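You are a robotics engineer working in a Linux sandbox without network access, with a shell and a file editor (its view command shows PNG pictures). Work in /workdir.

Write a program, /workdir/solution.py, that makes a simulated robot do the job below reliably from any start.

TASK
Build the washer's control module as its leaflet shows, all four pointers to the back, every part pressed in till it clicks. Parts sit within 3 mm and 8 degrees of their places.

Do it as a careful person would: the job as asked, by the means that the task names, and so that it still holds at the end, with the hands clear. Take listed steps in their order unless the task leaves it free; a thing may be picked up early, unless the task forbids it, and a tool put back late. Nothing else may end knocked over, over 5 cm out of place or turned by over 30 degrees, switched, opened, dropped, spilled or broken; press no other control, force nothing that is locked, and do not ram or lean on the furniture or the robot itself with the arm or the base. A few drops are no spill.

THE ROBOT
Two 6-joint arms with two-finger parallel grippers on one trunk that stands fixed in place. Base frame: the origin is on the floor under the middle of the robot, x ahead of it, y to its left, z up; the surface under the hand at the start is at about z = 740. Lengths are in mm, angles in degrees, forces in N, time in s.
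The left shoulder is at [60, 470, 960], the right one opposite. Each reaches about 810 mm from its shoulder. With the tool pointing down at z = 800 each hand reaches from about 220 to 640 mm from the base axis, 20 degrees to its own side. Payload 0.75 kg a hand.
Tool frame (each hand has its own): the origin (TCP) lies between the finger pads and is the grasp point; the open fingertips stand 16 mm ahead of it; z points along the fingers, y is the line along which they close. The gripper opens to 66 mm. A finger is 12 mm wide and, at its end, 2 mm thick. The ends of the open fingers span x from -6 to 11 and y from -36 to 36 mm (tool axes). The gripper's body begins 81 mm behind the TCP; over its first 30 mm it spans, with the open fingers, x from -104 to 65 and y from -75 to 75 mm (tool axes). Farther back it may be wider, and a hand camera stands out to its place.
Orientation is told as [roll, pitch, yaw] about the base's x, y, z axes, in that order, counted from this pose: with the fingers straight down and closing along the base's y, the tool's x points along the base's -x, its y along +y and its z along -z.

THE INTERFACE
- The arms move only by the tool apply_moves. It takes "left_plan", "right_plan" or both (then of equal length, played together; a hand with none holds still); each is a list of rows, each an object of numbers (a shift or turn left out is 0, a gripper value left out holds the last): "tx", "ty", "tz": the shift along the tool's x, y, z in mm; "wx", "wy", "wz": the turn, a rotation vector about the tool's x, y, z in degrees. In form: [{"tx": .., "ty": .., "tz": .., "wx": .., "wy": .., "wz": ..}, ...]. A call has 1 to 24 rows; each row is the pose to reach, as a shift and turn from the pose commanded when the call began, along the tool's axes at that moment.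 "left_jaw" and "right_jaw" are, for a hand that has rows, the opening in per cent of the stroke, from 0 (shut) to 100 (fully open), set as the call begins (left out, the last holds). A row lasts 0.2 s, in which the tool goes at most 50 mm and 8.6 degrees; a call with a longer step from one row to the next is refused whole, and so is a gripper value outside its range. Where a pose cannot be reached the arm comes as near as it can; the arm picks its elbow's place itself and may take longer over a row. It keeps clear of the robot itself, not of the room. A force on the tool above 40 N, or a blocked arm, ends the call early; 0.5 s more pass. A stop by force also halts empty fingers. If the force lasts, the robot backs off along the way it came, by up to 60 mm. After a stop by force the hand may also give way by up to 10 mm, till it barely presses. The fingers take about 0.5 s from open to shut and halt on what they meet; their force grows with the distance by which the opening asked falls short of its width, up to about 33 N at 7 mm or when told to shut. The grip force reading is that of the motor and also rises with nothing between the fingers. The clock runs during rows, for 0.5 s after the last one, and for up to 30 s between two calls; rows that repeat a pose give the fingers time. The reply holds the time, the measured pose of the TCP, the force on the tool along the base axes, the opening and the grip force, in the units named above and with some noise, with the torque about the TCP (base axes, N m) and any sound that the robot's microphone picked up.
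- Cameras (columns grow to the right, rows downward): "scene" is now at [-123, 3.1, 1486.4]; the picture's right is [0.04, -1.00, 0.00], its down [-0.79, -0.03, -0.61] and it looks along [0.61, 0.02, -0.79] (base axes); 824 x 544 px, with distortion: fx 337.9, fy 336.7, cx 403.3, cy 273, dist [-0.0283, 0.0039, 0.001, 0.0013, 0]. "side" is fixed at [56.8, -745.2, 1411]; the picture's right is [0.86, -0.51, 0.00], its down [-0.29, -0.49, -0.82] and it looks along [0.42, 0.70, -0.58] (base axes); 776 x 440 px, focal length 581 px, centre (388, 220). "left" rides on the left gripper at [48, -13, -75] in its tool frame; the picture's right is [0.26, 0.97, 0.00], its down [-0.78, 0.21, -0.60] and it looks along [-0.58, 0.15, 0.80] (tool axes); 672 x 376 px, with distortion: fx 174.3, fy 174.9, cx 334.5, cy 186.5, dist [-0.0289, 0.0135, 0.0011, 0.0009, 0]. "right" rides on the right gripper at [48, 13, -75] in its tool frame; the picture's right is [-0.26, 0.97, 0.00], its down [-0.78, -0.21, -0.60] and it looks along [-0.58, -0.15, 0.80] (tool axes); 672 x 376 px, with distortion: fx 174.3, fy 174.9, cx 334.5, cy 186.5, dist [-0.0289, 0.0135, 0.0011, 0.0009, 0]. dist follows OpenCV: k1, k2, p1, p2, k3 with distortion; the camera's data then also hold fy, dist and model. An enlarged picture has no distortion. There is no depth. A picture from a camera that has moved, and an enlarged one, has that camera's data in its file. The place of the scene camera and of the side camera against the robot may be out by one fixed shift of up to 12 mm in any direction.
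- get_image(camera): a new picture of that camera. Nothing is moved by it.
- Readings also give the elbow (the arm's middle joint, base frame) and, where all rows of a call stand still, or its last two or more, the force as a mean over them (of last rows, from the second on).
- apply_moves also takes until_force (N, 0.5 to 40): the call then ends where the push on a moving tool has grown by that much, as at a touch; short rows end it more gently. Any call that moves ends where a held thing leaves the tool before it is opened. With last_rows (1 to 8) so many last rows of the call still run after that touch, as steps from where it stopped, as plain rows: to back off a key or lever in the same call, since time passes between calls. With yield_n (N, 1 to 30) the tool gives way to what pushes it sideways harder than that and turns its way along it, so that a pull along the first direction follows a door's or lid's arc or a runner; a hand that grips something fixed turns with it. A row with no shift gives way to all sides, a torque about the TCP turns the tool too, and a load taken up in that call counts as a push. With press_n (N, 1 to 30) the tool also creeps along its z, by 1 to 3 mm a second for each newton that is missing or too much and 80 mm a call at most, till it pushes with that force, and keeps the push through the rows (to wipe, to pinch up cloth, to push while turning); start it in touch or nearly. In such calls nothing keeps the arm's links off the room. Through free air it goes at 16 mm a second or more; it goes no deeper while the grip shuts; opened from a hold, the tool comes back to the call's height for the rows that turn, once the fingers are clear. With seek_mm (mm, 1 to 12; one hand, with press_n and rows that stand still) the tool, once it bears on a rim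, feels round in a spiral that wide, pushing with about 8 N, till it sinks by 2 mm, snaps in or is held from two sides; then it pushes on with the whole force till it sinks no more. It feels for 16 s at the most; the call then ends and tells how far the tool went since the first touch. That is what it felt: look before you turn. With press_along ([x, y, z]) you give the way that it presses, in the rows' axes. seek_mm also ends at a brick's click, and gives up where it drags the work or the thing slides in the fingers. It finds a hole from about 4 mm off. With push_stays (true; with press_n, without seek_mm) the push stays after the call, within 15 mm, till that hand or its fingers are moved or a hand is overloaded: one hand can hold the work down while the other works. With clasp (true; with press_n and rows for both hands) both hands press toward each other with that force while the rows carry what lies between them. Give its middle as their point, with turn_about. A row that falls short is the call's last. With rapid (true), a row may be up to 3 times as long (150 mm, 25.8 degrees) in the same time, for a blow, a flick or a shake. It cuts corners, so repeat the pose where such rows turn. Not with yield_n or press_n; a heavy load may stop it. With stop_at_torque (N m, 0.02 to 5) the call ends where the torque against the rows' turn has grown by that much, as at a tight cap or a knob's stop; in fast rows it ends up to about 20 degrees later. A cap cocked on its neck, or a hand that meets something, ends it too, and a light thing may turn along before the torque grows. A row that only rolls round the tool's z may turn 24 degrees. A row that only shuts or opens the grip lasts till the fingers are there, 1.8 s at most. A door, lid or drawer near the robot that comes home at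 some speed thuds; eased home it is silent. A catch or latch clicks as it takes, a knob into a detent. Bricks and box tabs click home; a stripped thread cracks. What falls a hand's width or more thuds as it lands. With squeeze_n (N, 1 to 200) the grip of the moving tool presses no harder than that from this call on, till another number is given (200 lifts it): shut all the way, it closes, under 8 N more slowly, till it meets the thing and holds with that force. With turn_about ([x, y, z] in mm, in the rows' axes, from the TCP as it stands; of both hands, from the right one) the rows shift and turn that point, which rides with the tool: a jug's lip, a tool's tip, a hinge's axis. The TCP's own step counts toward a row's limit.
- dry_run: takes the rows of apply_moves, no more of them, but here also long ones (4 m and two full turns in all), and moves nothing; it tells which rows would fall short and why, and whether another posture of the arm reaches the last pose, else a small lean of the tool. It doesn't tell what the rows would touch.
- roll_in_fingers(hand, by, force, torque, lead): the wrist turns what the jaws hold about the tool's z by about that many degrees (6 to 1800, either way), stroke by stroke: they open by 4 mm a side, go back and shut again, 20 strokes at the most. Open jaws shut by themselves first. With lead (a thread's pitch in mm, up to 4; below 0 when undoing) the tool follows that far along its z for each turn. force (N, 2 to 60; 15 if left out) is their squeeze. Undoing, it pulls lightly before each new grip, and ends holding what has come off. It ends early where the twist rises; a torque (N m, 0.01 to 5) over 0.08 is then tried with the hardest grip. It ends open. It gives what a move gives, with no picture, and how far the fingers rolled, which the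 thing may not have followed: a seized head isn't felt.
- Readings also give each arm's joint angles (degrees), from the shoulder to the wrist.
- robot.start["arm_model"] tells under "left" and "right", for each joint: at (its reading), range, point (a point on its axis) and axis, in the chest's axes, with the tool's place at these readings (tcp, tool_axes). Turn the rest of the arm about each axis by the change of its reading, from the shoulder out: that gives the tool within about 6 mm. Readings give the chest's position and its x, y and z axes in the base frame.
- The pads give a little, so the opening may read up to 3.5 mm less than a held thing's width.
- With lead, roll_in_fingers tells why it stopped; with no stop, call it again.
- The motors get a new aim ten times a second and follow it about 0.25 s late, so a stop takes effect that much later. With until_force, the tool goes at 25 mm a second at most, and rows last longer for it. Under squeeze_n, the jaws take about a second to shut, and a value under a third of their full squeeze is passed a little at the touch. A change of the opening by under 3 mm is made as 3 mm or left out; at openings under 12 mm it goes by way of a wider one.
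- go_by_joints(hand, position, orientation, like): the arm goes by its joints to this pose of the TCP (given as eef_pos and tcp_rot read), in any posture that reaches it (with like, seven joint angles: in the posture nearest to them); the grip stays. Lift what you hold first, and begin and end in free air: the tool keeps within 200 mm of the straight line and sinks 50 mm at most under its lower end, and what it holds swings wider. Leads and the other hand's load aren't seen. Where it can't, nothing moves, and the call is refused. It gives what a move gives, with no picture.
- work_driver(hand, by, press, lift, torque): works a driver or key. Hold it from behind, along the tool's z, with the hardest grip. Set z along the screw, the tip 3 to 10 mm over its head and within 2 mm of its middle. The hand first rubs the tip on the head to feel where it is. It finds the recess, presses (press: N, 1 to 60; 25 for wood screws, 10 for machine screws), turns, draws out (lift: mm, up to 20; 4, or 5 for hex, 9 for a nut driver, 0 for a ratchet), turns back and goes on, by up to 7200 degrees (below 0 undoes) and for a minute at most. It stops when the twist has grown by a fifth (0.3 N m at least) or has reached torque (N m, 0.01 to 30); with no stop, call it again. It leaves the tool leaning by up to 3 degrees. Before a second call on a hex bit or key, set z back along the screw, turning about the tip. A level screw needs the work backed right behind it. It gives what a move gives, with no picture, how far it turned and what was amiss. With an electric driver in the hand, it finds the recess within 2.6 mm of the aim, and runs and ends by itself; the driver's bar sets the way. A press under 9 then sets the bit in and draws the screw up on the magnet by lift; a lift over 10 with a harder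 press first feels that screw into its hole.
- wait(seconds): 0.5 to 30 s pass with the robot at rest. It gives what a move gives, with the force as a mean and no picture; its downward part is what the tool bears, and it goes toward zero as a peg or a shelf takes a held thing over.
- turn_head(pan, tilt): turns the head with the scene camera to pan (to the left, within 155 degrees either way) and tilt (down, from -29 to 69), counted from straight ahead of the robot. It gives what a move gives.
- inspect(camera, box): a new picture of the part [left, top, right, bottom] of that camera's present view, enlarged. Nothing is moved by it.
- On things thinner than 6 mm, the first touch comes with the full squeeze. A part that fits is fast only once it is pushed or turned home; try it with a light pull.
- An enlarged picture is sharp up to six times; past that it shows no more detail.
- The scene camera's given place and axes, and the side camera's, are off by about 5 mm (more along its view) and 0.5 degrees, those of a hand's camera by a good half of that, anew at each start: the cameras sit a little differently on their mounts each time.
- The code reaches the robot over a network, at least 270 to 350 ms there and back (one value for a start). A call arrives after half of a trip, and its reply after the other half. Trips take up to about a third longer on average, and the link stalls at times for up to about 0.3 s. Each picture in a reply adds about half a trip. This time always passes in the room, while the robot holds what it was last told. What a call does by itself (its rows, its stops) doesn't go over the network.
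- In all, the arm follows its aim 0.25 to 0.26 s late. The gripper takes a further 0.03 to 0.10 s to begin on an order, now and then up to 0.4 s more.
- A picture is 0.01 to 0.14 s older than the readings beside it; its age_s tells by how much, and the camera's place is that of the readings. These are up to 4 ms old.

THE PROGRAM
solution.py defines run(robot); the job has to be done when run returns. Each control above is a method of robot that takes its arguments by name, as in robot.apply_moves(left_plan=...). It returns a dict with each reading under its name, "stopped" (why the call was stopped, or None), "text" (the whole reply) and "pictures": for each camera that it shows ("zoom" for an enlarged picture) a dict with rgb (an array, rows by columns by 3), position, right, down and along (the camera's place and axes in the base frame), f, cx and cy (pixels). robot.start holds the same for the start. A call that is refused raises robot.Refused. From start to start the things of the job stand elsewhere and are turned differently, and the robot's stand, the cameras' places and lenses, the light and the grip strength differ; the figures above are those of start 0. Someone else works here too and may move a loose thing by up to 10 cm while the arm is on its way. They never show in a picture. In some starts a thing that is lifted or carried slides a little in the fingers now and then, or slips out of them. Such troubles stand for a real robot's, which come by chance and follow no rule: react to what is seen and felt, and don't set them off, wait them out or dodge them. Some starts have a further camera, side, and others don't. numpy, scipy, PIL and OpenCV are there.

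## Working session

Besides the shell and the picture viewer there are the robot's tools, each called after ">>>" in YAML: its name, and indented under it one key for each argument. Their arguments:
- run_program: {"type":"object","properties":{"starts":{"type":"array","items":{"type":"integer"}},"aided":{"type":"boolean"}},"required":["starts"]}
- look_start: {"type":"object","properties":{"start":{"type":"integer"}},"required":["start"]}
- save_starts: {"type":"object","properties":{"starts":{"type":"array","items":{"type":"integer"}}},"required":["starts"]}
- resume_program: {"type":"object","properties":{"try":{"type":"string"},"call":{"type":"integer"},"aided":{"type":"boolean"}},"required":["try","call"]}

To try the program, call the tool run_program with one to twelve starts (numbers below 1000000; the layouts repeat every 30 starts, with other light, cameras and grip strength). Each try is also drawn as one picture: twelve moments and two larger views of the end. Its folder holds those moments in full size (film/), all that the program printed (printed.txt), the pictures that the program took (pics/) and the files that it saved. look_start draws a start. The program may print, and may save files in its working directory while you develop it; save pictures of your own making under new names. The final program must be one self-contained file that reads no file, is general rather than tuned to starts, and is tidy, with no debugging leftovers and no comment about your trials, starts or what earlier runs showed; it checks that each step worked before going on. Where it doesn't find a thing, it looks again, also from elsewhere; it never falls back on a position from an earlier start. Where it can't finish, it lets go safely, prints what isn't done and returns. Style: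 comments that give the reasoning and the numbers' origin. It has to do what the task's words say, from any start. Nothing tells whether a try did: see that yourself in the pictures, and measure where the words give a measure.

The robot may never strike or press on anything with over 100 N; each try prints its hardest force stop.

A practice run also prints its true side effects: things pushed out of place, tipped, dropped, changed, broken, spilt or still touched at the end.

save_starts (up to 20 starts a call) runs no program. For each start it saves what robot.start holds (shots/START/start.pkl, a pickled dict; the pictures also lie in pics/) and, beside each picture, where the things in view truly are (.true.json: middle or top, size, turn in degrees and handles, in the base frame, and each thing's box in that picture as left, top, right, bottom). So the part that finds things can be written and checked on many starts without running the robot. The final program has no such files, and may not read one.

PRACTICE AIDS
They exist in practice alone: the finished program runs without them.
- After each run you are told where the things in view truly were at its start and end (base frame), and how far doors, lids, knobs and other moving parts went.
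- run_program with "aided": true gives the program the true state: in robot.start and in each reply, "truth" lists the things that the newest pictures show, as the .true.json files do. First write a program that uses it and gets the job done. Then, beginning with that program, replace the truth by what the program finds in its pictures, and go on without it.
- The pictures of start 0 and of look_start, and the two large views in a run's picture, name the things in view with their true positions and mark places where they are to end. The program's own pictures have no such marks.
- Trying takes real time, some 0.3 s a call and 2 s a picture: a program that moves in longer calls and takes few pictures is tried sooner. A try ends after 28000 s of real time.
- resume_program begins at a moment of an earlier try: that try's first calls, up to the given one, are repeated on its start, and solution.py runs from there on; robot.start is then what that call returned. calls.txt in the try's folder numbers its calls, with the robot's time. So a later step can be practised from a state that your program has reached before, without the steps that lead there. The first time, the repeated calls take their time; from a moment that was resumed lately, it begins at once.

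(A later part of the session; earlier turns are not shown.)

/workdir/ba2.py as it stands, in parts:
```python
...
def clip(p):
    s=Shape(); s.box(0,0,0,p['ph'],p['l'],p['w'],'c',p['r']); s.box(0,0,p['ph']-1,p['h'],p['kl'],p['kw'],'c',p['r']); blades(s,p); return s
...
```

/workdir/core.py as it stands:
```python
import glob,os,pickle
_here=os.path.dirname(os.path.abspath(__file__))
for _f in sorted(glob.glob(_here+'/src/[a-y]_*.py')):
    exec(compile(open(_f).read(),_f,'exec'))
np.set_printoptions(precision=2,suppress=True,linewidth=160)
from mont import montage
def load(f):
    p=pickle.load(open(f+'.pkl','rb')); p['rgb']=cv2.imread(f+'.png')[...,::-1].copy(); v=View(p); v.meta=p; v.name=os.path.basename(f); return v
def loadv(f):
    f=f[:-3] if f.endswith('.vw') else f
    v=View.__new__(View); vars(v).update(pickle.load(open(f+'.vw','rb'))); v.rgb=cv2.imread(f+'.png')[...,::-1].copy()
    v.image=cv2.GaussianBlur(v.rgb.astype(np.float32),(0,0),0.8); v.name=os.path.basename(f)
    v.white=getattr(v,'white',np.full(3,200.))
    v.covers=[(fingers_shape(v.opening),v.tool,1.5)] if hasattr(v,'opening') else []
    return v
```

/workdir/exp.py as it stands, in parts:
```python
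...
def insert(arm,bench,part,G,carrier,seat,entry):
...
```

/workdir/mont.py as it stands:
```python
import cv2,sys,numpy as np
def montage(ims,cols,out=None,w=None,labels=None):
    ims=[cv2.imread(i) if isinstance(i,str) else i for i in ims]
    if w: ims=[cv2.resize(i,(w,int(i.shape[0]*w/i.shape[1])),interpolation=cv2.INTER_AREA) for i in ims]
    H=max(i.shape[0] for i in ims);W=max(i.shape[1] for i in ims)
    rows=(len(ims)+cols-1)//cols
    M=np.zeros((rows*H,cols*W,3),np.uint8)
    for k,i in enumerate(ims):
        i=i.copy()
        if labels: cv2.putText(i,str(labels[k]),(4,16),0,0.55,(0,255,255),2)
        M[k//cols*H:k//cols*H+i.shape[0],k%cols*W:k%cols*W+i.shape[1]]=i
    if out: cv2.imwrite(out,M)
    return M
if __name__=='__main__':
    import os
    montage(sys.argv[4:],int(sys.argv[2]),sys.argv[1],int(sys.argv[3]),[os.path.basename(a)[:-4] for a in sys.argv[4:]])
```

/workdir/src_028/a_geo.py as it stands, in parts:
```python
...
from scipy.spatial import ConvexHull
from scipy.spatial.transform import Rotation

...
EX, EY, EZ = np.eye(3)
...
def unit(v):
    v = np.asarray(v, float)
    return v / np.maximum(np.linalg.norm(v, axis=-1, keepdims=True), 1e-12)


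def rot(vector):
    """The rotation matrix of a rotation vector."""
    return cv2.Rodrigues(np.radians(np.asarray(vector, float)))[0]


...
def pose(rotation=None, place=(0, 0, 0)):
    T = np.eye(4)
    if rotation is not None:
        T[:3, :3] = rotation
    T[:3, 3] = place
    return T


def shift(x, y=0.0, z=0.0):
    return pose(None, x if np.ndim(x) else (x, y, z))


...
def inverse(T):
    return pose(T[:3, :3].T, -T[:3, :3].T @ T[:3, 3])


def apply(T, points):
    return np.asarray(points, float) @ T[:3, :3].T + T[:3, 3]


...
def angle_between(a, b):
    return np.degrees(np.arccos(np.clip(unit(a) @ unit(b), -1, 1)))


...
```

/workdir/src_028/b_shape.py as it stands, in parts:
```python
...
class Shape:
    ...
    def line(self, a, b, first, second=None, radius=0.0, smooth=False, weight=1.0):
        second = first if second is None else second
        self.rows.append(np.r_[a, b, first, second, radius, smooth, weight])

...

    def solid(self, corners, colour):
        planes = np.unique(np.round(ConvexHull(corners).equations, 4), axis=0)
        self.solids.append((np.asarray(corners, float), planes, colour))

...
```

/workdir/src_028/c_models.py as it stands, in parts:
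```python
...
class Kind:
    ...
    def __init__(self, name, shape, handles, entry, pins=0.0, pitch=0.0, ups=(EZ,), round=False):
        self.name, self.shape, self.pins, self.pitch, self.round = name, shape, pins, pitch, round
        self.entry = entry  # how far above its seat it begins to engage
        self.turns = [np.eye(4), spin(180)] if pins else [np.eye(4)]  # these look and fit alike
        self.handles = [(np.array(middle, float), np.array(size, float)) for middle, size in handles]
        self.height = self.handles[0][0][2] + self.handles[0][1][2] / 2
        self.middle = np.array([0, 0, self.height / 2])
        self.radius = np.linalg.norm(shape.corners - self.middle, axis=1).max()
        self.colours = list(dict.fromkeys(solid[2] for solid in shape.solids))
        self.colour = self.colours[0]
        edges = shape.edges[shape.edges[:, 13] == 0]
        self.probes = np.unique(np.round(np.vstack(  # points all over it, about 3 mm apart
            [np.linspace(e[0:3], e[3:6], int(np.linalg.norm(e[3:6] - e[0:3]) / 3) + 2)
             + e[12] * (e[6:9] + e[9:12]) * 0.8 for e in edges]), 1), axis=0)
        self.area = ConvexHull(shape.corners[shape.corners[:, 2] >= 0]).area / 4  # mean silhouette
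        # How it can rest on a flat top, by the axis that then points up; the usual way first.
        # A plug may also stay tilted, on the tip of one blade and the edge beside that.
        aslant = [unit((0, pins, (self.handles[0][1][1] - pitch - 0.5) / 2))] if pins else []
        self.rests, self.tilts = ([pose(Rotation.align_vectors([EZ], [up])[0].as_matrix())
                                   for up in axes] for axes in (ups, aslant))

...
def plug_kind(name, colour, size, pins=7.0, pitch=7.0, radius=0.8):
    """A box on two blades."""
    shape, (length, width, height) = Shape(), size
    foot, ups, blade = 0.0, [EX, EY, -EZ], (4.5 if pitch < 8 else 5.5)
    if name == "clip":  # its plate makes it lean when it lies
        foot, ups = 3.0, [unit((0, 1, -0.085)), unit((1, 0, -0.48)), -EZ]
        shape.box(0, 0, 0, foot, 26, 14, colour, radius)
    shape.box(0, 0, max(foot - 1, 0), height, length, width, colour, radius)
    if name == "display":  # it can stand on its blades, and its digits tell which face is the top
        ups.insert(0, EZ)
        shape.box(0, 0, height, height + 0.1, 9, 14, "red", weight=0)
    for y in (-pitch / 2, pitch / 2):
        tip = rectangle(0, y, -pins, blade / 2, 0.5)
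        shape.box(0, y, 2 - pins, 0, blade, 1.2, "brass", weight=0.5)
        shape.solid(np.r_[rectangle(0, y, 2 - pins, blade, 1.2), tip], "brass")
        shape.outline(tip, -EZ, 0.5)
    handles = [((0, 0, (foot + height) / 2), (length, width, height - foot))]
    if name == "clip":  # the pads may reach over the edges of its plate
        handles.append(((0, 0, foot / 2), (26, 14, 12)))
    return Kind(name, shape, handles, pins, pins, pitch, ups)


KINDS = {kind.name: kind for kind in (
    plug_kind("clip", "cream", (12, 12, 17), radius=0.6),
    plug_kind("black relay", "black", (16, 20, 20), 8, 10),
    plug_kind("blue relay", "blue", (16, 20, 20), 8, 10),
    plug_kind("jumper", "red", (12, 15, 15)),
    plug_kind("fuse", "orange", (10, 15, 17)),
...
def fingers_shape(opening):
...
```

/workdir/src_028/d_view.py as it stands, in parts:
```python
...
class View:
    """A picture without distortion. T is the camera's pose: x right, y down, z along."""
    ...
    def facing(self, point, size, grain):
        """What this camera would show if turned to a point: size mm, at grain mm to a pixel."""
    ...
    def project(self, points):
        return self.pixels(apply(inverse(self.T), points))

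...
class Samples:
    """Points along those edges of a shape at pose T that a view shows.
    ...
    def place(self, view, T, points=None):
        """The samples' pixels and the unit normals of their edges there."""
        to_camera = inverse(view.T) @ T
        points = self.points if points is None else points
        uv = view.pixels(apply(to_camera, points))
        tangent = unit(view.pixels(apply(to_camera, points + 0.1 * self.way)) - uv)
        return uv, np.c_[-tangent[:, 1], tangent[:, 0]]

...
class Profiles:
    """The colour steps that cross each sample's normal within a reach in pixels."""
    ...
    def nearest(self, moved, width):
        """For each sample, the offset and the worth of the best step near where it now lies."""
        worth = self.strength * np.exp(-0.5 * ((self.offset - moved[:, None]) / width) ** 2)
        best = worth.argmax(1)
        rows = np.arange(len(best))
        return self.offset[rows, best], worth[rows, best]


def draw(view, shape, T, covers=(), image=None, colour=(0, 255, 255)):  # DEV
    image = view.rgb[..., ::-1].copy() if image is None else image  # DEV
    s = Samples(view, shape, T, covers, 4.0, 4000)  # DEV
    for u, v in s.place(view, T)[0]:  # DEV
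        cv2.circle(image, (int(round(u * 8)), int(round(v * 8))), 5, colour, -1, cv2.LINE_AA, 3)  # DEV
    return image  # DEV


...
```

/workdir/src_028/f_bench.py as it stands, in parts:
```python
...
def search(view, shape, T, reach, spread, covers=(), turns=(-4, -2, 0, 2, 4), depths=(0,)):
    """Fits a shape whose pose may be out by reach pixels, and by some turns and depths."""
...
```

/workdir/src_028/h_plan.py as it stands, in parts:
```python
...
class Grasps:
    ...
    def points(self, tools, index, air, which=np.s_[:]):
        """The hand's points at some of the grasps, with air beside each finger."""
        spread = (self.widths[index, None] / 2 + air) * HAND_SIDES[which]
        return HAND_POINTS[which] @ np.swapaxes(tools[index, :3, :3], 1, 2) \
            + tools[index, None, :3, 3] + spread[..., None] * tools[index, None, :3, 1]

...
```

View /workdir/tmp/o.png

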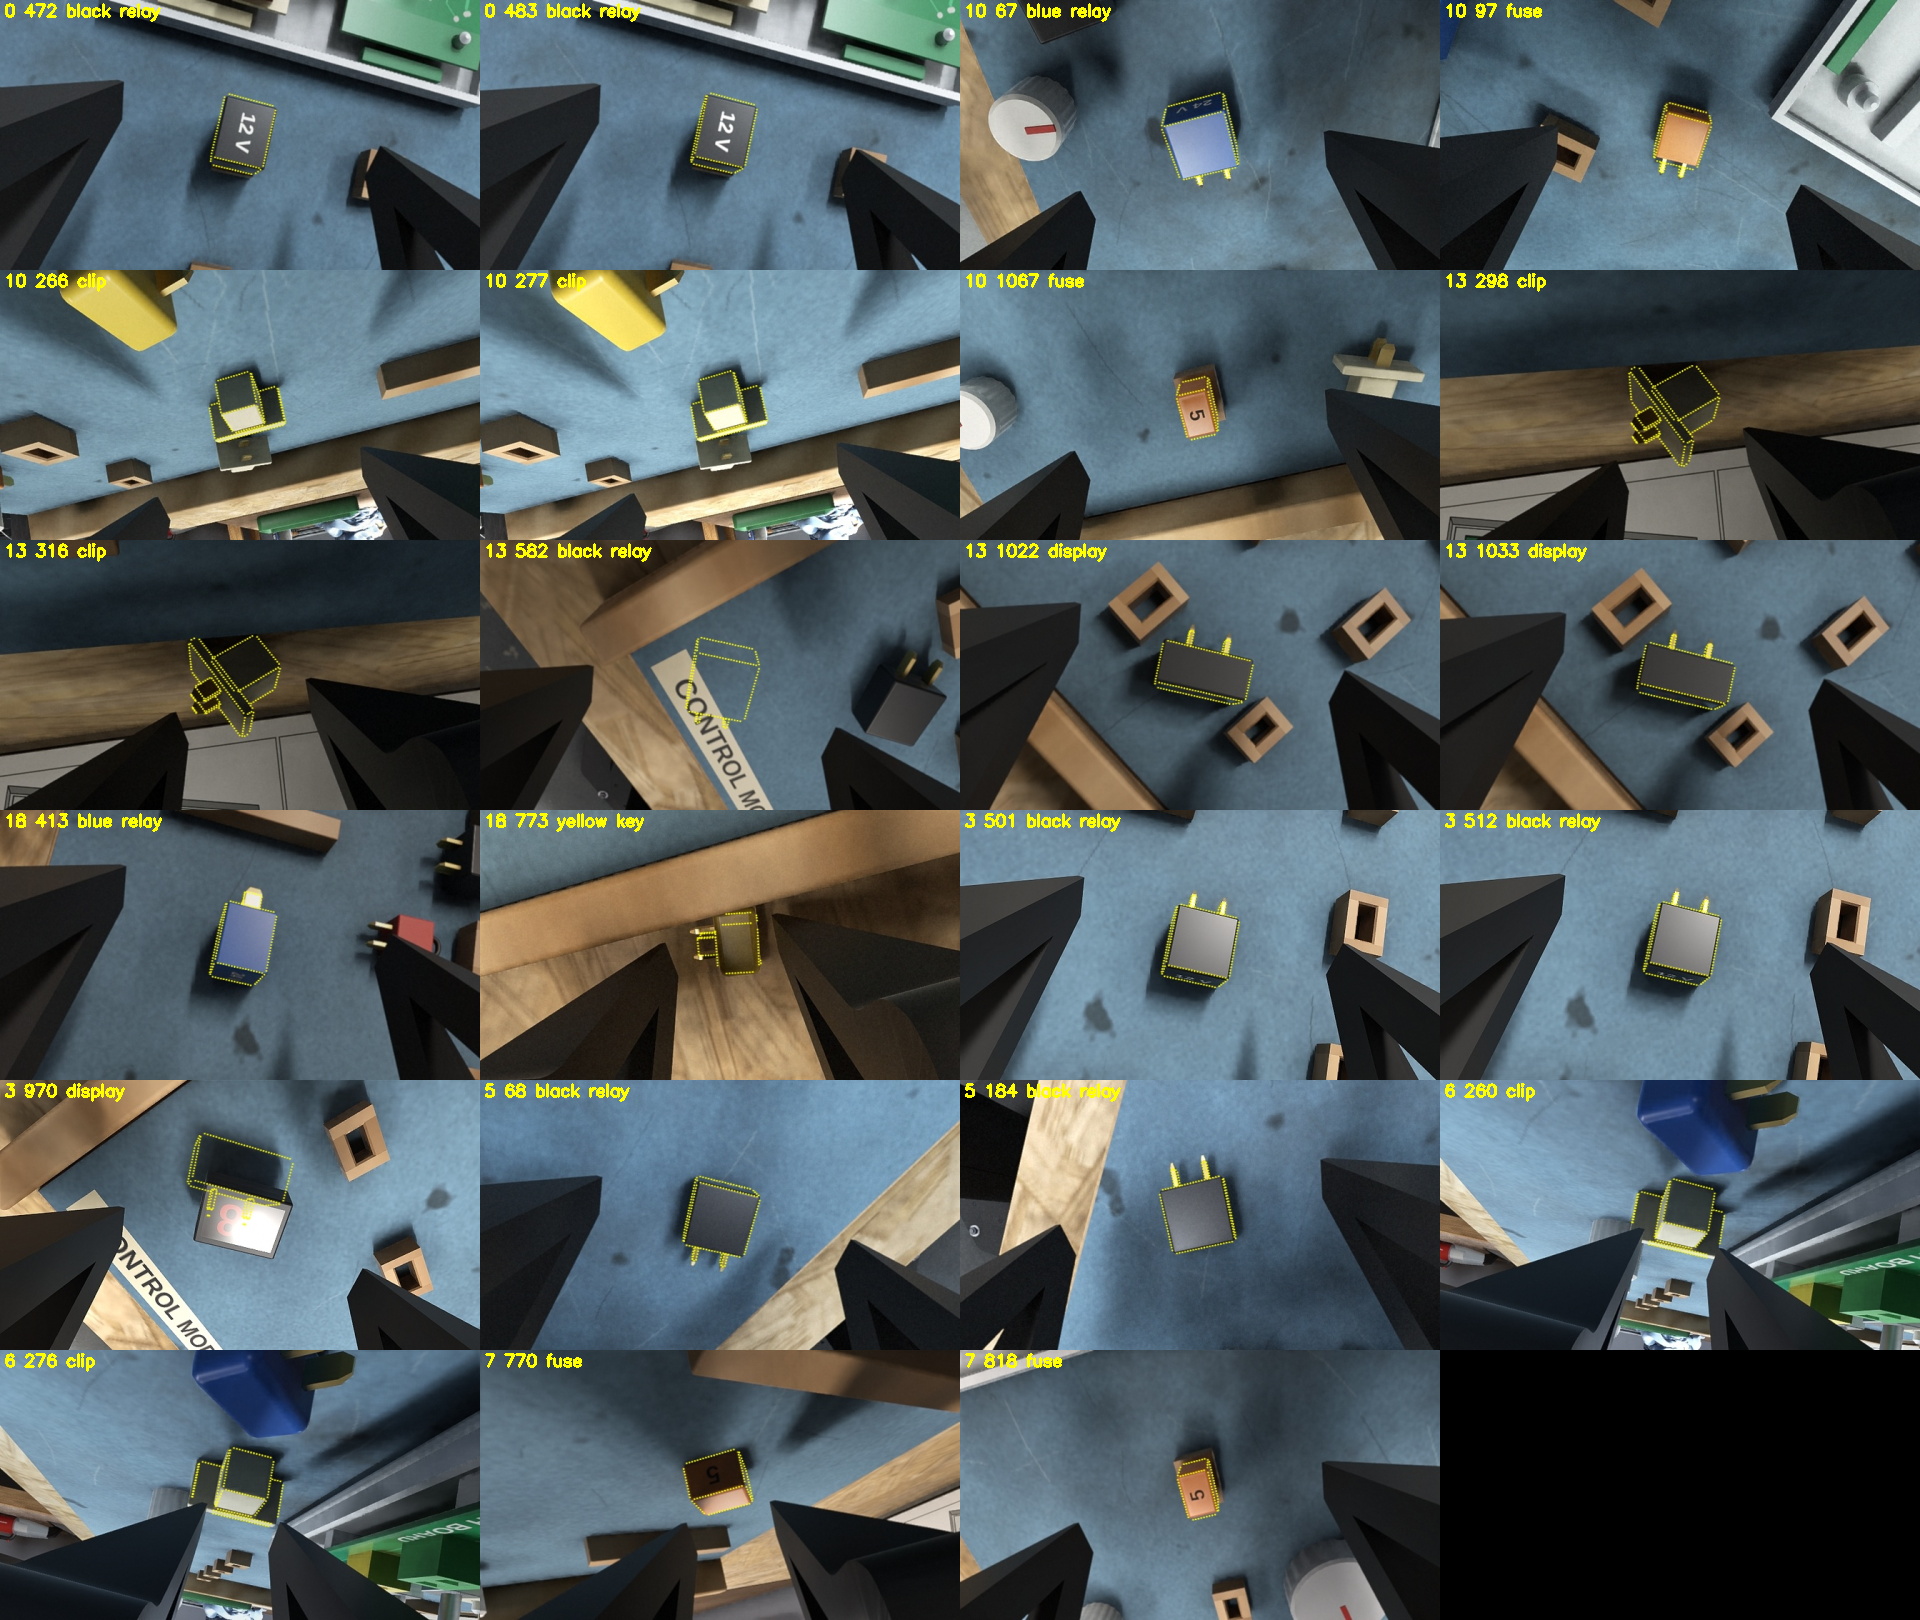

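```bash
cd /workdir && sed -n 690,760p runs/028_start10/log.txt | cut -c1-190; echo ...; sed -n 850,878p runs/028_start10/log.txt | cut -c1-190
```

```text
      push 18 3 [ 1.98 -2.18  0.51] F [-0. -4. 21.]
    hold 0.81 [ 0.3  0.2 -0.3  0.5 -0.8  0. ] | 0.82 [ 0.6  0.3 -0.2  1.5 -1.  -0.2] apart 0.09 open 18.6 TRUTH err [ 0.6  0.7 -7.8] tilt 3/177 
    pressed False [ 2.54 -1.88  1.11 -1.44  1.73  0.17]
      follow 6 [ 0.24 -1.05  3.5 ] [ 0.01 -0.4   0.18 -0.1  -0.26 -0.26] [ 0.05 -1.   -0.48  1.    1.   -1.  ]
    punch right lean 12 price 1.6
      follow 18 [ 0.89  1.44 -2.22] [-0.45  0.54 -0.08  0.3  -0.11 -0.44] [-1. -1.  1.  1.  1. -1.]
      follow 21 [ 1.67  0.99 -1.72] [-0.04  0.25 -0.11 -0.03 -0.56  0.11] [-0.02  1.    1.    0.32 -1.   -0.89]
    locate main board 0.93 [ 0.57  0.2   0.4   0.08 -0.34  0.05]
      shot 656
    in seat 0.86 [ 1.92 -0.19  4.41  3.95 -1.59 -0.12] TRUTH err [ 2.1 -0.3 -1.9] tilt 4/180
      shot 656
      follow 2 [0.4  0.13 1.39] [-0.03 -0.17  0.1   0.03 -0.12  0.15] [ 1.  1.  1. -1. -1.  1.]
      follow 4 [0.81 0.88 2.29] [ 0.03 -0.02 -0.38 -0.11  0.17  0.19] [-0.16  1.    1.    0.39 -1.    0.25]
      settle [0.87 0.9  2.31] 0.26
      settle [ 0.21 -0.27  0.8 ] 0.24
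      touch [-3.04  0.27 -1.14] [-3. -5.  3.]
      press 8 0 [-2.96  0.08 -1.84] [ 6.  6. 16.]
      press 15 0 [-2.97  0.12 -2.05] [ 2.  2. 17.]
      press 21 0 [-2.97  0.2  -2.29] [ 7.  9. 24.]
      press 26 0 [-2.86  0.23 -2.4 ] [11. 10. 28.]
      press 26 2 [-3.34 -0.19 -2.35] [-4. -3. 22.]
      press 30 2 [-3.5  -0.13 -2.57] [-3. -2. 23.]
      press 30 4 [-3.82 -0.56 -2.66] [-4. -5. 24.]
    punched False
TROUBLE the right arm was stopped: stopped in row 7 (right hand): the force on the tool passed its limit at 40 N (the readings are from after the stop); the commanded pose is now the measure
      follow 6 [ 0.73  0.96 11.66] [ 0.11 -1.24  0.25 -0.29 -0.06 -0.14] [ 0.03 -1.   -1.   -0.4   1.    1.  ]
      follow 20 [ 0.77 -0.9   4.58] [-0.46 -0.29 -0.63  0.45  0.47 -0.57] [-1. -1.  1. -1.  1. -1.]
follows tray 0.97 [-0.11 -0.1  -0.04  0.    0.    0.02]
follows housing 0.93 [-1.12 -0.58  0.05  0.09 -0.14  0.05]
SURVEY 677 missing {}
PLACE[677 1456s cpu 241 real 1610] blue relay (6.0, 30.0, 10.5)
    punch right lean 12 price 1.6
      follow 22 [-0.19  0.1   1.34] [ 0.03 -0.15  0.04 -0.02  0.05 -0.16] [-0.02  1.    1.   -0.44 -1.    1.  ]
    locate main board 0.91 [ 1.17  0.7   0.54  0.2  -0.38 -0.1 ]
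      shot 680
    in seat 0.86 [ 2.04  0.22  1.81  0.52  0.15 -2.49] TRUTH err [ 1.9  1.  -4.3] tilt 1/180
      shot 680
      follow 2 [1.62 1.38 2.76] [-0.03 -0.03 -0.42  0.   -0.06 -0.09] [ 1. -1.  1. -1. -1.  1.]
      follow 4 [-0.26  1.24  0.52] [ 0.13 -0.08  0.09 -0.13 -0.29  0.24] [-0.18  1.    1.   -0.39 -1.    0.43]
      settle [-0.19  1.28  0.55] 0.3
      settle [0.22 1.01 0.54] 0.39
      settle [ 0.88 -0.74  0.12] 0.48
      settle [-0.78  0.88 -0.2 ] 0.6
      settle [ 0.16 -0.58  0.45] 0.13
      touch [-2.39  0.1   5.76] [-6. -6.  6.]
      press 8 0 [-2.21  0.36  5.33] [ 2.  4. 15.]
      press 15 0 [-2.39  0.15  5.05] [-5. -5. 14.]
      press 21 0 [-2.29  0.35  4.75] [ 5.  6. 21.]
      press 26 0 [-2.75  0.08  4.57] [-4. -4. 20.]
      press 26 2 [-3.58 -0.7   4.37] [ 3.  3. 30.]
      press 30 2 [-4.26 -0.98  5.09] [-4. -6. 23.]
      press 30 4 [-4.04 -0.43  4.81] [-6. -6. 24.]
    punched False
TROUBLE the right arm was stopped: stopped in row 7 (right hand): the force on the tool passed its limit at 40 N (the readings are from after the stop); the commanded pose is now the measure
      follow 5 [ 0.67 -0.24 12.11] [ 0.01 -1.5   0.69 -0.22 -0.17  0.12] [ 0.04 -1.   -1.    0.87  1.   -1.  ]
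      follow 21 [-0.23 -1.69  2.09] [-0.53 -0.14 -0.28  0.24  0.27 -0.7 ] [-1. -1.  1.  1.  1.  1.]
follows tray 0.97 [-0.14 -0.13 -0.04  0.    0.    0.01]
follows housing 0.93 [-1.27 -0.89  0.08  0.08 -0.14  0.07]
SURVEY 705 missing {}
PLACE[705 1516s cpu 243 real 1692] blue relay (6.0, 30.0, 10.5)
    punch right lean 12 price 1.7
      follow 18 [1.01 0.37 2.06] [-0.   -0.41  0.48 -0.15 -0.62  0.31] [-0.02  1.    1.   -0.07 -1.    0.18]
    locate main board 0.96 [ 1.04  0.34 -0.06 -0.08  0.16  0.13]
      shot 707
    in seat 0.53 [-0.51  0.5  -0.37  0.21  1.31 -0.01] TRUTH err [ 4.2  0.3 -7.3] tilt 1/180
      shot 707
TROUBLE the blue relay does not stand in its seat as it should
      follow 4 [0.27 0.13 1.19] [ 0.02 -0.33  0.45 -0.11 -0.43  0.14] [ 0.03 -1.   -1.    0.06  1.   -0.21]
      follow 16 [ 1.   -0.14 -1.52] [ 0.06  0.24  0.08 -0.05 -0.33  0.45] [-1.   -1.    1.    0.44  1.   -1.  ]
follows tray 0.97 [-0.14 -0.13 -0.04  0.    0.    0.01]
follows housing 0.92 [-1.04 -0.26  0.09  0.08 -0.14 -0.13]
...
      follow 4 [-1.62  0.23 -0.17] [ 0.07 -0.03  0.2   0.01  0.13 -0.  ] [-0.42  1.   -0.82  1.   -1.   -1.  ]
      settle [-1.69  0.21 -0.14] 0.3
      settle [0.52 0.94 1.5 ] 0.39
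      settle [ 0.5   0.26 -0.36] 0.4
    at [-0.5  -0.26  0.36] opening 24.0 of 16.0
      follow 6 [0.41 0.91 3.02] [-0.02 -0.41  0.22  0.35 -0.1  -0.07] [ 0.01 -1.    0.42 -0.4   1.    1.  ]
    hold 0.91 [-0.1  0.1 -0.3 -1.2 -0.1  0.5] | 0.92 [-0.1  0.2 -0.3 -1.4 -0.2  0.9] apart 0.04 open 14.8 TRUTH err [0.4 0.3 1. ] tilt 179/180 
  PLAN[788 1692s] held blue relay right 10.0 at [ -43. -136.   11.] lean 46>44 close X tip [0.2 2.6 4. ] -> mat [  33. -235.   10.]
      follow 27 [-3.    0.51 -1.19] [ 0.03 -0.2   0.79  0.29 -0.24 -0.21] [-0.03  1.   -1.    1.   -1.   -1.  ]
    hold 0.95 [ 0.2 -0.6  0.1 -0.  -0.1  0. ] | 0.95 [ 0.2 -0.8  0.2 -0.1 -0.2  0. ] apart 0.02 open 14.8 TRUTH err [ 0.8 -0.1  0.3] tilt 91/91 
      follow 4 [ 0.26  1.22 -0.27] [ 0.09  0.13 -0.09  0.26  0.02 -0.04] [-1.    1.    0.01  1.    1.   -1.  ]
      follow 4 [-1.79  0.56 -0.83] [ 0.01  0.17 -0.01 -0.05  0.43  0.23] [ 0.48  1.   -1.    1.   -1.   -1.  ]
    set down [-1.93  0.3  -0.6   0.2  -0.13 -0.56]
      follow 6 [1.62 0.85 2.12] [ 0.03 -0.03 -0.32  0.2   0.19  0.02] [ 0.01 -1.    1.   -1.    1.    1.  ]
  PLAN[797 1716s] pick blue relay right 1.9 at [  35. -226.   10.] lean 45>45 close X tip [ 0.  0. 10.] -> main board [-33.   6.  26.]
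      follow 18 [ 0.47 -0.1   3.83] [ 0.05 -0.42  0.16 -0.27  0.14 -0.  ] [-0.06  1.   -1.    1.   -1.    1.  ]
    find 1.04 [-0.91  0.08 -0.3   0.5  -2.68  0.96] TRUTH err [2.1 0.1 0. ] tilt 91/90
      shot 800
      follow 2 [-0.38 -0.19  0.31] [ 0.11 -0.09  0.3  -0.32 -0.04  0.17] [-1.  1. -1.  1.  1. -1.]
      follow 3 [-0.37 -1.08 -0.18] [-0.05 -0.15  0.42 -0.09 -0.14  0.07] [ 0.89  1.   -1.   -1.   -1.    1.  ]
      settle [-0.38 -1.11 -0.16] 0.15
    find 0.90 [ 0.94 -0.8  -1.81  0.37 -2.68  0.81] TRUTH err [ 1.4 -1.8 -0.8] tilt 91/90
      shot 803
      follow 5 [ -9.35  -5.54 -32.39] [ 0.14  3.67  0.18 -0.37 -0.09  0.11] [-1.  1. -1.  1.  1.  1.]
TROUBLE the right arm fell short
      follow 7 [-0.81 -1.35 -1.41] [-0.02 -0.28  0.97 -0.12 -0.37  0.18] [ 0.03 -1.   -1.   -1.    1.   -1.  ]
      follow 15 [ 0.2   1.24 -0.8 ] [ 0.33  0.32 -0.14 -0.08  0.31  0.45] [-1. -1.  1.  1. -1. -1.]
follows tray 0.97 [-0.14 -0.15 -0.04  0.    0.    0.01]
follows housing 0.94 [-0.59 -0.34  0.11  0.08 -0.14  0.11]
```

```bash
cd /workdir && sed -n 800,808p runs/028_start10/calls.txt | cut -c1-400; ls runs/028_start10 | grep -v "^[sv][0-9]\|^ck" ; python - <<'E'
import pickle,glob
d=pickle.load(open(sorted(glob.glob('runs/028_start3/v*_hold.pkl'))[20],'rb'))
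print({k:(v if k not in('jpg','truth') else None) for k,v in d.items()}); print(d['truth'][:2])
E
grep -c SLID runs/028_start*/log.txt
```

```text
800 1723.1 s inspect
801 1725.4 s apply_moves
802 1727.5 s apply_moves
803 1727.8 s inspect
804 1730.7 s apply_moves
805 1733.8 s apply_moves
806 1738.2 s apply_moves
807 1739.3 s go_by_joints
808 1739.7 s inspect
calls.txt
film
film.png
log.txt
pics
printed.txt
solution.py
{'f': 532.2, 'centre': array([311.7, 297.4]), 'T': array([[ 1.85448724e-01,  9.80858124e-01,  5.93810646e-02,
         3.36102261e+02],
       [ 9.67040470e-01, -1.92898095e-01,  1.66201847e-01,
         3.47842141e+02],
       [ 1.74474926e-01,  2.66019723e-02, -9.84302207e-01,
         8.94023133e+02],
       [ 0.00000000e+00,  0.00000000e+00,  0.00000000e+00,
         1.00000000e+00]]), 'height': 378, 'width': 672, 'white': array([244.58232917, 240.68161371, 234.61223734]), 'read': array([ 19.99584249,  30.60847596, 107.0355613 ,   2.75420704,
        77.79868099,  -1.15713053]), 'opening': 18.6, 'tool': array([[-7.48725687e-01,  3.88793906e-01, -5.36888392e-01,
         3.37759706e+02],
       [ 3.01712092e-01,  9.21052991e-01,  2.46234038e-01,
         3.66970652e+02],
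       [ 5.90236952e-01,  2.23760290e-02, -8.06919856e-01,
         8.04072586e+02],
       [ 0.00000000e+00,  0.00000000e+00,  0.00000000e+00,
         1.00000000e+00]]), 'jpg': None, 'truth': None, 'kind': 'blue relay', 'expected': array([[-2.43867049e-02, -3.88793906e-01,  9.21001948e-01,
         3.13847669e+02],
       [-1.39902717e-02, -9.21052991e-01, -3.89185894e-01,
         3.77335396e+02],
       [ 9.99604702e-01, -2.23760290e-02,  1.70221151e-02,
         7.92916691e+02],
       [ 0.00000000e+00,  0.00000000e+00,  0.00000000e+00,
         1.00000000e+00]]), 'found': array([[-2.66891383e-02, -3.84064732e-01,  9.22920349e-01,
         3.13718469e+02],
       [-1.02656216e-02, -9.23095243e-01, -3.84434375e-01,
         3.77341527e+02],
       [ 9.99591070e-01, -1.97345733e-02,  2.06939534e-02,
         7.93906170e+02],
       [ 0.00000000e+00,  0.00000000e+00,  0.00000000e+00,
         1.00000000e+00]]), 'slid': array([[-2.57667299e-02, -3.81352620e-01,  9.24070481e-01,
         3.13736155e+02],
       [-7.79905415e-03, -9.24272573e-01, -3.81653489e-01,
         3.77278716e+02],
       [ 9.99637560e-01, -1.70408381e-02,  2.08412920e-02,
         7.94081786e+02],
       [ 0.00000000e+00,  0.00000000e+00,  0.00000000e+00,
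         1.00000000e+00]]), 'tray': array([[ 9.99999509e-01, -9.90632463e-04,  0.00000000e+00,
         5.24805253e+02],
       [ 9.90632463e-04,  9.99999509e-01,  0.00000000e+00,
         1.69781880e+02],
       [ 0.00000000e+00,  0.00000000e+00,  1.00000000e+00,
         7.51000000e+02],
       [ 0.00000000e+00,  0.00000000e+00,  0.00000000e+00,
         1.00000000e+00]])}
[{'name': 'nylon clip', 'centre': [459.0, 74.0, 772.0], 'size': [14.0, 26.0, 24.0], 'yaw': -90.0, 'tilt': 2, 'foot_top_z': [760.0, 784.0]}, {'name': 'nylon clip', 'centre': [456.0, 198.0, 772.0], 'size': [14.0, 26.0, 24.0], 'yaw': -90.0, 'tilt': 2, 'foot_top_z': [760.0, 784.0]}]
runs/028_start0/log.txt:4
runs/028_start1/log.txt:3
runs/028_start10/log.txt:0
runs/028_start13/log.txt:9
runs/028_start18/log.txt:5
runs/028_start19/log.txt:4
runs/028_start3/log.txt:4
runs/028_start5/log.txt:6
runs/028_start6/log.txt:5
runs/028_start7/log.txt:2
```

```bash
cd /workdir && sed -n 879,905p runs/028_start10/log.txt | cut -c1-190; cat runs/028_start10/pics/803_zoom.json | head -c 900; echo; grep -h "follow" runs/028_start*/log.txt | python -c "
import sys,re,numpy as np
R=[]
for l in sys.stdin:
    m=re.findall(r'\[([^\]]*)\]',l)
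    if len(m)==3 and l.strip().startswith('follow '): R.append([float(x) for x in (m[0]+' '+m[1]).split()])
R=np.array(R); d=np.linalg.norm(R[:,:3],axis=1); print(len(R),(d>6).sum(),(d>10).sum()); print(R[d>8].round(1))"
```

```text
SURVEY 813 missing {}
   doubtful blue relay 0.90 [  36. -229.    9.] TRUTH err [ 1.2 -2.7 -1.1] tilt 91/90
PLACE[813 1739s cpu 256 real 1945] blue relay (6.0, -30.0, 10.5)
  PLAN[813 1739s] pick blue relay right 2.8 at [  36. -229.    9.] lean 39>52 close X tip [ 0.  0. 10.] -> main board [-34.   6.  26.]
      follow 19 [0.38 1.22 1.45] [ 0.2   0.04 -0.28 -0.31  0.2   0.09] [-0.06  1.    1.    1.   -1.    1.  ]
    find 0.81 [-1.98  0.95  3.77 -1.49  6.03 -1.54] TRUTH err [ 3.   1.  -0.2] tilt 90/90
      shot 815
      follow 2 [1.32 0.38 3.64] [ 0.09 -0.12 -0.39 -0.38  0.39  0.08] [ 1. -1.  1. -1. -1. -1.]
      follow 2 [ 0.22 -1.61 -0.67] [-0.07  0.04  0.18 -0.29 -0.09  0.08] [ 1.  1. -1. -1. -1.  1.]
      settle [ 0.23 -1.66 -0.61] 0.3
      settle [0.93 0.53 1.72] 0.45
      settle [-0.23 -0.29 -0.02] 0.52
    find 0.77 [ 0.42  0.74  0.15  0.27 -0.63 -1.41] TRUTH err [ 2.6  1.1 -0.1] tilt 90/90
      shot 820
      follow 5 [-0.71 -1.35 -0.62] [-0.01 -0.18  0.6  -0.27 -0.3   0.09] [ 1.  1.  1. -1. -1.  1.]
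      settle [-0.67 -1.39 -0.58] 0.3
      settle [0.44 1.03 1.72] 0.27
      settle [ 0.71 -0.98 -0.1 ] 0.47
    at [-0.71  0.98  0.1 ] opening 24.0 of 16.0
      follow 6 [ 0.15 -0.75  3.07] [ 0.03 -0.27  0.06 -0.32  0.31 -0.02] [ 0.02 -1.   -0.44  0.4   1.   -1.  ]
    hold 0.87 [-0.3 -0.2 -0.2 -0.2  0.   0.2] | 0.96 [-0.  -0.1 -0.7  2.4 -0.   1.9] apart 0.33 open 15.1 TRUTH err [ 1.8  0.9 -1.2] tilt 89/90 
  PLAN[826 1769s] held blue relay right 1.9 at [  37. -225.    9.] lean 37>53 close X tip [ 0.3  0.2 11.2] -> main board [-34.   6.  26.]
      follow 17 [-0.58 -0.63 -2.9 ] [-0.12  0.42 -0.08  0.07  0.32  0.37] [-0.03  1.    0.51  1.   -1.   -1.  ]
    hold 0.90 [ 0.2  1.3  0.1  1.  -0.1  0.2] | 0.92 [ 0.3  1.7 -0.2  3.1 -0.   0.9] apart 0.23 open 15.1 TRUTH err [ 0.4 -0.1  0.6] tilt 1/1 
    locate main board 0.91 [ 0.23  0.67  0.77  0.24 -0.12 -0.19]
      shot 829
      follow 4 [-0.53  0.64 -1.29] [ 0.06  0.22 -0.11  0.06  0.1  -0.13] [-0.06  1.   -1.    1.   -1.   -1.  ]

4327 51 5
[[ -0.4   2.8  -7.6  -0.1   0.4   0.6  -0.3  -0.4   0.3]
 [  0.7   1.   11.7   0.1  -1.2   0.2  -0.3  -0.1  -0.1]
 [  0.7  -0.2  12.1   0.   -1.5   0.7  -0.2  -0.2   0.1]
 [ -9.4  -5.5 -32.4   0.1   3.7   0.2  -0.4  -0.1   0.1]
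 [-10.4  -1.7 -11.1   0.    1.3   0.8  -0.3  -0.3  -0.9]
 [  1.5  -1.7  10.5  -0.   -1.2   0.2  -0.1  -0.3   0. ]
 [ -3.8   3.7  -6.6   0.1   0.8   0.4   0.4  -0.3  -0.1]
 [ -1.   -2.   -9.1   0.    0.9  -0.2  -0.    0.1   0. ]
 [ -3.3   4.    8.5   0.4  -1.    0.4   0.1  -0.1  -0. ]
 [  2.6  -1.8   8.6  -0.1  -0.2  -1.2  -0.    0.9  -0. ]]cat: runs/028_start10/pics/803_zoom.json: No such file or directory
```

```bash
cd /workdir && cat > tmp/hs.py <<'E'
"""offline hold set"""
import sys; sys.path.insert(0,'/workdir')
from core import *
import json,re
NM={'nylon clip':'clip','jumper plug':'jumper','plug-in fuse':'fuse','display module':'display','cycle dial':'dial','option knob':'knob'}
def true_tray(n):
    T=[t for f in glob.glob('/workdir/shots/%d/pics/*.true.json'%(n%30)) for t in json.load(open(f))['things']]
    mb=[t for t in T if t['name'].startswith('main')][0]['centre']; return np.array([mb[0]-36,mb[1]-230,751.])
def loadp(f):
    d=pickle.load(open(f,'rb')); v=View.__new__(View); vars(v).update(d)
    v.rgb=cv2.imdecode(d['jpg'],1)[...,::-1].copy(); v.image=cv2.GaussianBlur(v.rgb.astype(np.float32),(0,0),0.8)
    v.covers=[(fingers_shape(v.opening),v.tool,1.5)] if 'opening' in d else []
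    v.start=int(re.search(r'start(\d+)',f).group(1)); v.name='%d/%s'%(v.start,os.path.basename(f)[1:5]); return v
def err(v,kind,T,tray=None):
    L=[t for t in v.truth if NM.get(t['name'],t['name'])==kind.name]
    if not L: return None
    c=apply(inverse(v.tray if tray is None else tray)@T,(0,0,(kind.height-kind.pins)/2))+true_tray(v.start)
    t=min(L,key=lambda t:np.linalg.norm(t['centre']-c))
    return np.linalg.norm(c-t['centre']),angle_between(T[:3,2],EZ)-t['tilt']
if __name__=='__main__':
    crops=[];labels=[]
    for f in sorted(glob.glob('runs/028_start*/v*_hold.pkl')):
        v=loadp(f)
        if v.kind not in KINDS: continue
        k=KINDS[v.kind]; e=err(v,k,v.expected)
        if e and (e[0]>3.5 or abs(e[1])>6):
            print(v.name,v.kind,'exp %.1f %.0f'%e,'slid %.1f %.0f'%err(v,k,v.slid))
            crops.append(draw(v,k.shape,v.expected,v.covers)[20:360,150:520]); labels.append(v.name+' '+v.kind)
    montage(crops,8,'tmp/o.png',250,labels)
E
python tmp/hs.py
```

```text
0/0709 fuse exp 3.7 -0 slid 4.1 1
0/1131 dial exp 4.2 1 slid 1.7 0
0/1133 dial exp 4.1 -1 slid 4.0 1
1/0511 blue relay exp 3.3 -11 slid 1.0 -5
1/0619 black relay exp 2.8 -8 slid 1.5 -1
10/0629 blue relay exp 7.2 -21 slid 7.9 -22
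10/0632 blue relay exp 7.1 -178 slid 7.6 -176
10/0648 blue relay exp 7.5 -173 slid 7.7 -175
10/0728 blue relay exp 4.8 -89 slid 5.5 -89
10/0732 blue relay exp 5.3 -89 slid 6.8 -90
13/0248 clip exp 3.5 2 slid 0.2 -2
13/0562 black relay exp 2.1 -11 slid 1.0 -0
13/0662 jumper exp 4.1 -61 slid 5.6 -60
13/0676 jumper exp 5.2 -61 slid 6.7 -61
13/0705 jumper exp 4.1 -6 slid 6.8 -5
13/0830 fuse exp 9.8 -63 slid 4.5 -41
13/0840 fuse exp 5.2 -88 slid 5.1 -89
18/0599 black relay exp 2.3 -7 slid 0.5 -1
18/1217 dial exp 6.3 -2 slid 4.0 3
19/0122 fuse exp 5.9 -63 slid 5.4 -7
19/0125 fuse exp 4.1 -7 slid 5.8 -7
19/0277 clip exp 16.8 62 slid 5.0 3
3/0078 knob exp 4.2 1 slid 2.9 0
3/0689 jumper exp 7.5 -1 slid 7.4 -1
3/0692 jumper exp 8.5 -178 slid 8.1 -178
3/0701 jumper exp 9.1 -177 slid 9.0 -177
3/1063 knob exp 3.6 1 slid 4.0 1
5/0106 jumper exp 2.4 -57 slid 4.0 -39
5/0116 jumper exp 4.7 -72 slid 5.0 -72
5/1226 knob exp 3.6 -35 slid 1.5 -0
6/0618 black relay exp 2.2 -9 slid 0.8 -1
6/0720 jumper exp 1.1 6 slid 1.3 -8
6/0723 jumper exp 1.2 -8 slid 1.7 -30
6/1133 dial exp 4.0 -2 slid 1.7 -0
7/0629 jumper exp 10.0 -2 slid 9.0 -1
7/0631 jumper exp 9.2 -178 slid 8.3 -179
7/0639 jumper exp 9.4 -177 slid 5.1 -171
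7/0756 fuse exp 2.8 7 slid 4.2 8
7/0758 fuse exp 2.9 6 slid 5.3 7
```

View /workdir/tmp/o.png

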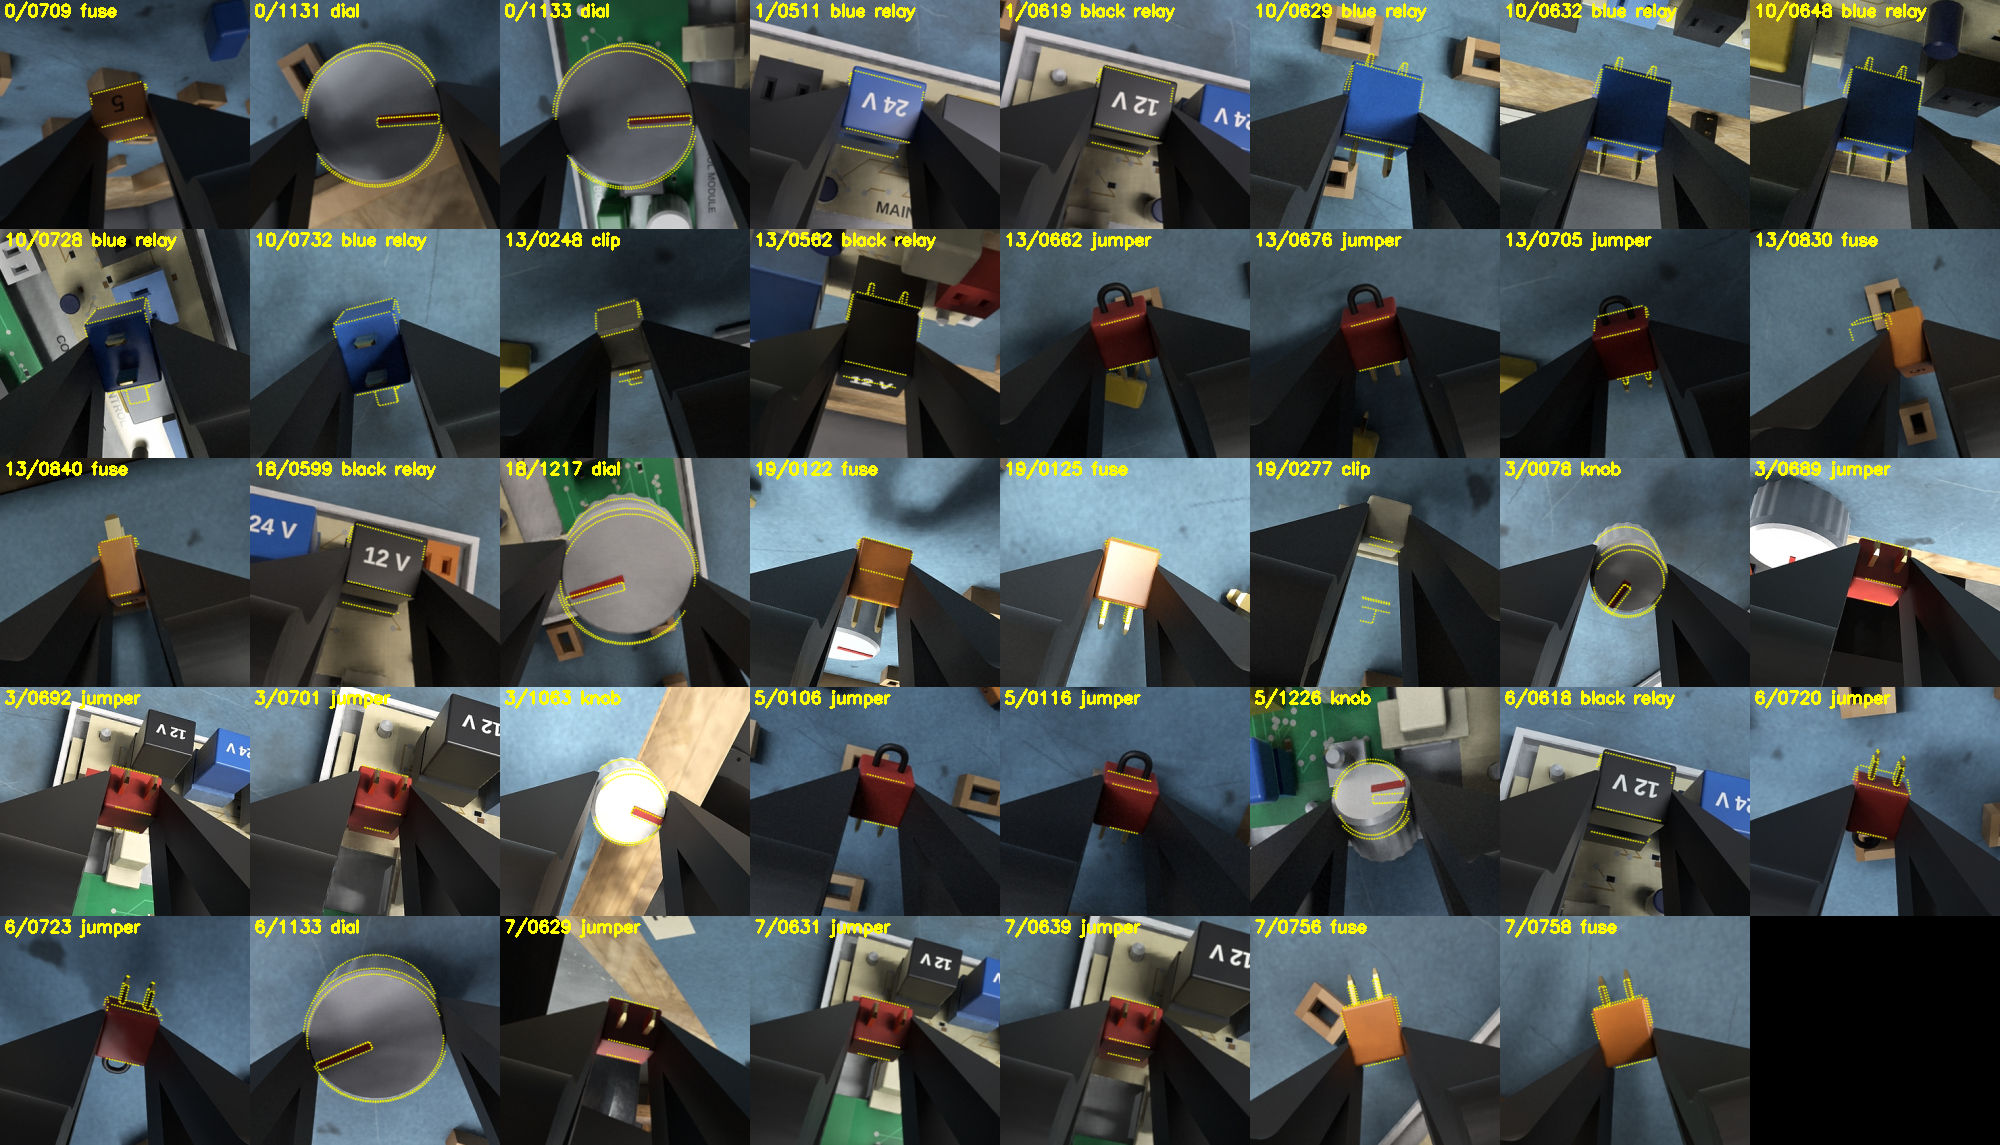

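```bash
cd /workdir && python - <<'E'
import re
def sub(f,a,b,n=1):
    s=open(f).read(); assert s.count(a)>=1,(f,a); open(f,'w').write(s.replace(a,b,n))
sub('src/b_shape.py','''    def solid(self, corners, colour):''','''    def wire(self, points, aside, radius):
        """A round wire through some points of a plane, with aside as its normal. It only shows."""
        for a, b in zip(points, points[1:]):
            for one, other in itertools.product((-1, 1), repeat=2):
                self.line(a, b, one * aside, other * unit(np.cross(b - a, aside)), radius, True)

    def solid(self, corners, colour):''')
sub('src/c_models.py','''    for y in (-pitch / 2, pitch / 2):
        tip =''','''    if name == "jumper":  # the loop on its top could pass for pins
        shape.wire(np.array([(0, y, height + z) for y, z in (
            (-3.5, 0), (-3.5, 3), (-2.5, 5.5), (0, 6.5), (2.5, 5.5), (3.5, 3), (3.5, 0))]), EX, 1.0)
    for y in (-pitch / 2, pitch / 2):
        tip =''')
sub('src/c_models.py','''        # How it can rest on a flat top''','''        # The turns about its middle that leave its body looking the same and only move its pins.
        middle, size = self.handles[0]
        self.lookalikes = [shift(middle) @ pose(R) @ shift(-middle) for R in (
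            rot(EX * 90), rot(EX * 180), rot(EX * 270), rot(EY * 90), rot(EY * 270))
            if pins and np.abs(np.abs(R @ size) - size).max() < 2.5]
        # How it can rest on a flat top''')
sub('src/d_view.py','''def draw(view, shape''','''def support(view, shape, T, covers=()):
    """The length, in mm, of a shape's edges that a view bears out, less that which it doesn't.

    Unlike a share, this prefers the pose that explains more of the picture."""
    samples = Samples(view, shape, T, [*covers, *view.covers], 3.0)
    if len(samples.points) < 5:
        return 0.0
    uv, normals = samples.place(view, T)
    worth = Profiles(view, uv, normals, 5).nearest(np.zeros(len(uv)), 1.5)[1].clip(0, 1)
    # Edges that lie on each other in the picture count once.
    crowd = np.exp(-cdist(uv, uv, "sqeuclidean") / 18) * (normals @ normals.T) ** 2
    depth = apply(inverse(view.T) @ T, samples.points)[:, 2]
    return (np.sqrt(samples.weight) * (2 * worth - 1) * 7.5 / crowd.sum(1).clip(2.5) * depth).sum() \\
        / view.f


def draw(view, shape''')
sub('src/a_geo.py','from scipy.spatial.transform','from scipy.spatial.distance import cdist\nfrom scipy.spatial.transform')
E
cat > tmp/j.py <<'E'
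import sys; sys.path.insert(0,'/workdir/tmp')
from hs import *
crops=[]
for f in sorted(glob.glob('runs/028_start*/v*_hold.pkl')):
    v=loadp(f)
    if v.kind!='jumper': continue
    k=KINDS['jumper']; e=err(v,k,v.found)
    if e and e[0]<2.2 and abs(e[1])<3:
        c=v.project(apply(v.found,(0,0,12))).astype(int)
        im=cv2.convertScaleAbs(v.rgb[...,::-1],alpha=1.5)
        big=v.facing(apply(v.found,(0,0,13)),30,0.075); big.rgb=cv2.convertScaleAbs(big.rgb,alpha=1.5)
        crops.append(draw(big,k.shape,v.found,v.covers))
print(len(crops)); montage(crops[::2][:12],6,'tmp/o.png',330)
E
python tmp/j.py
```

```text
28
```

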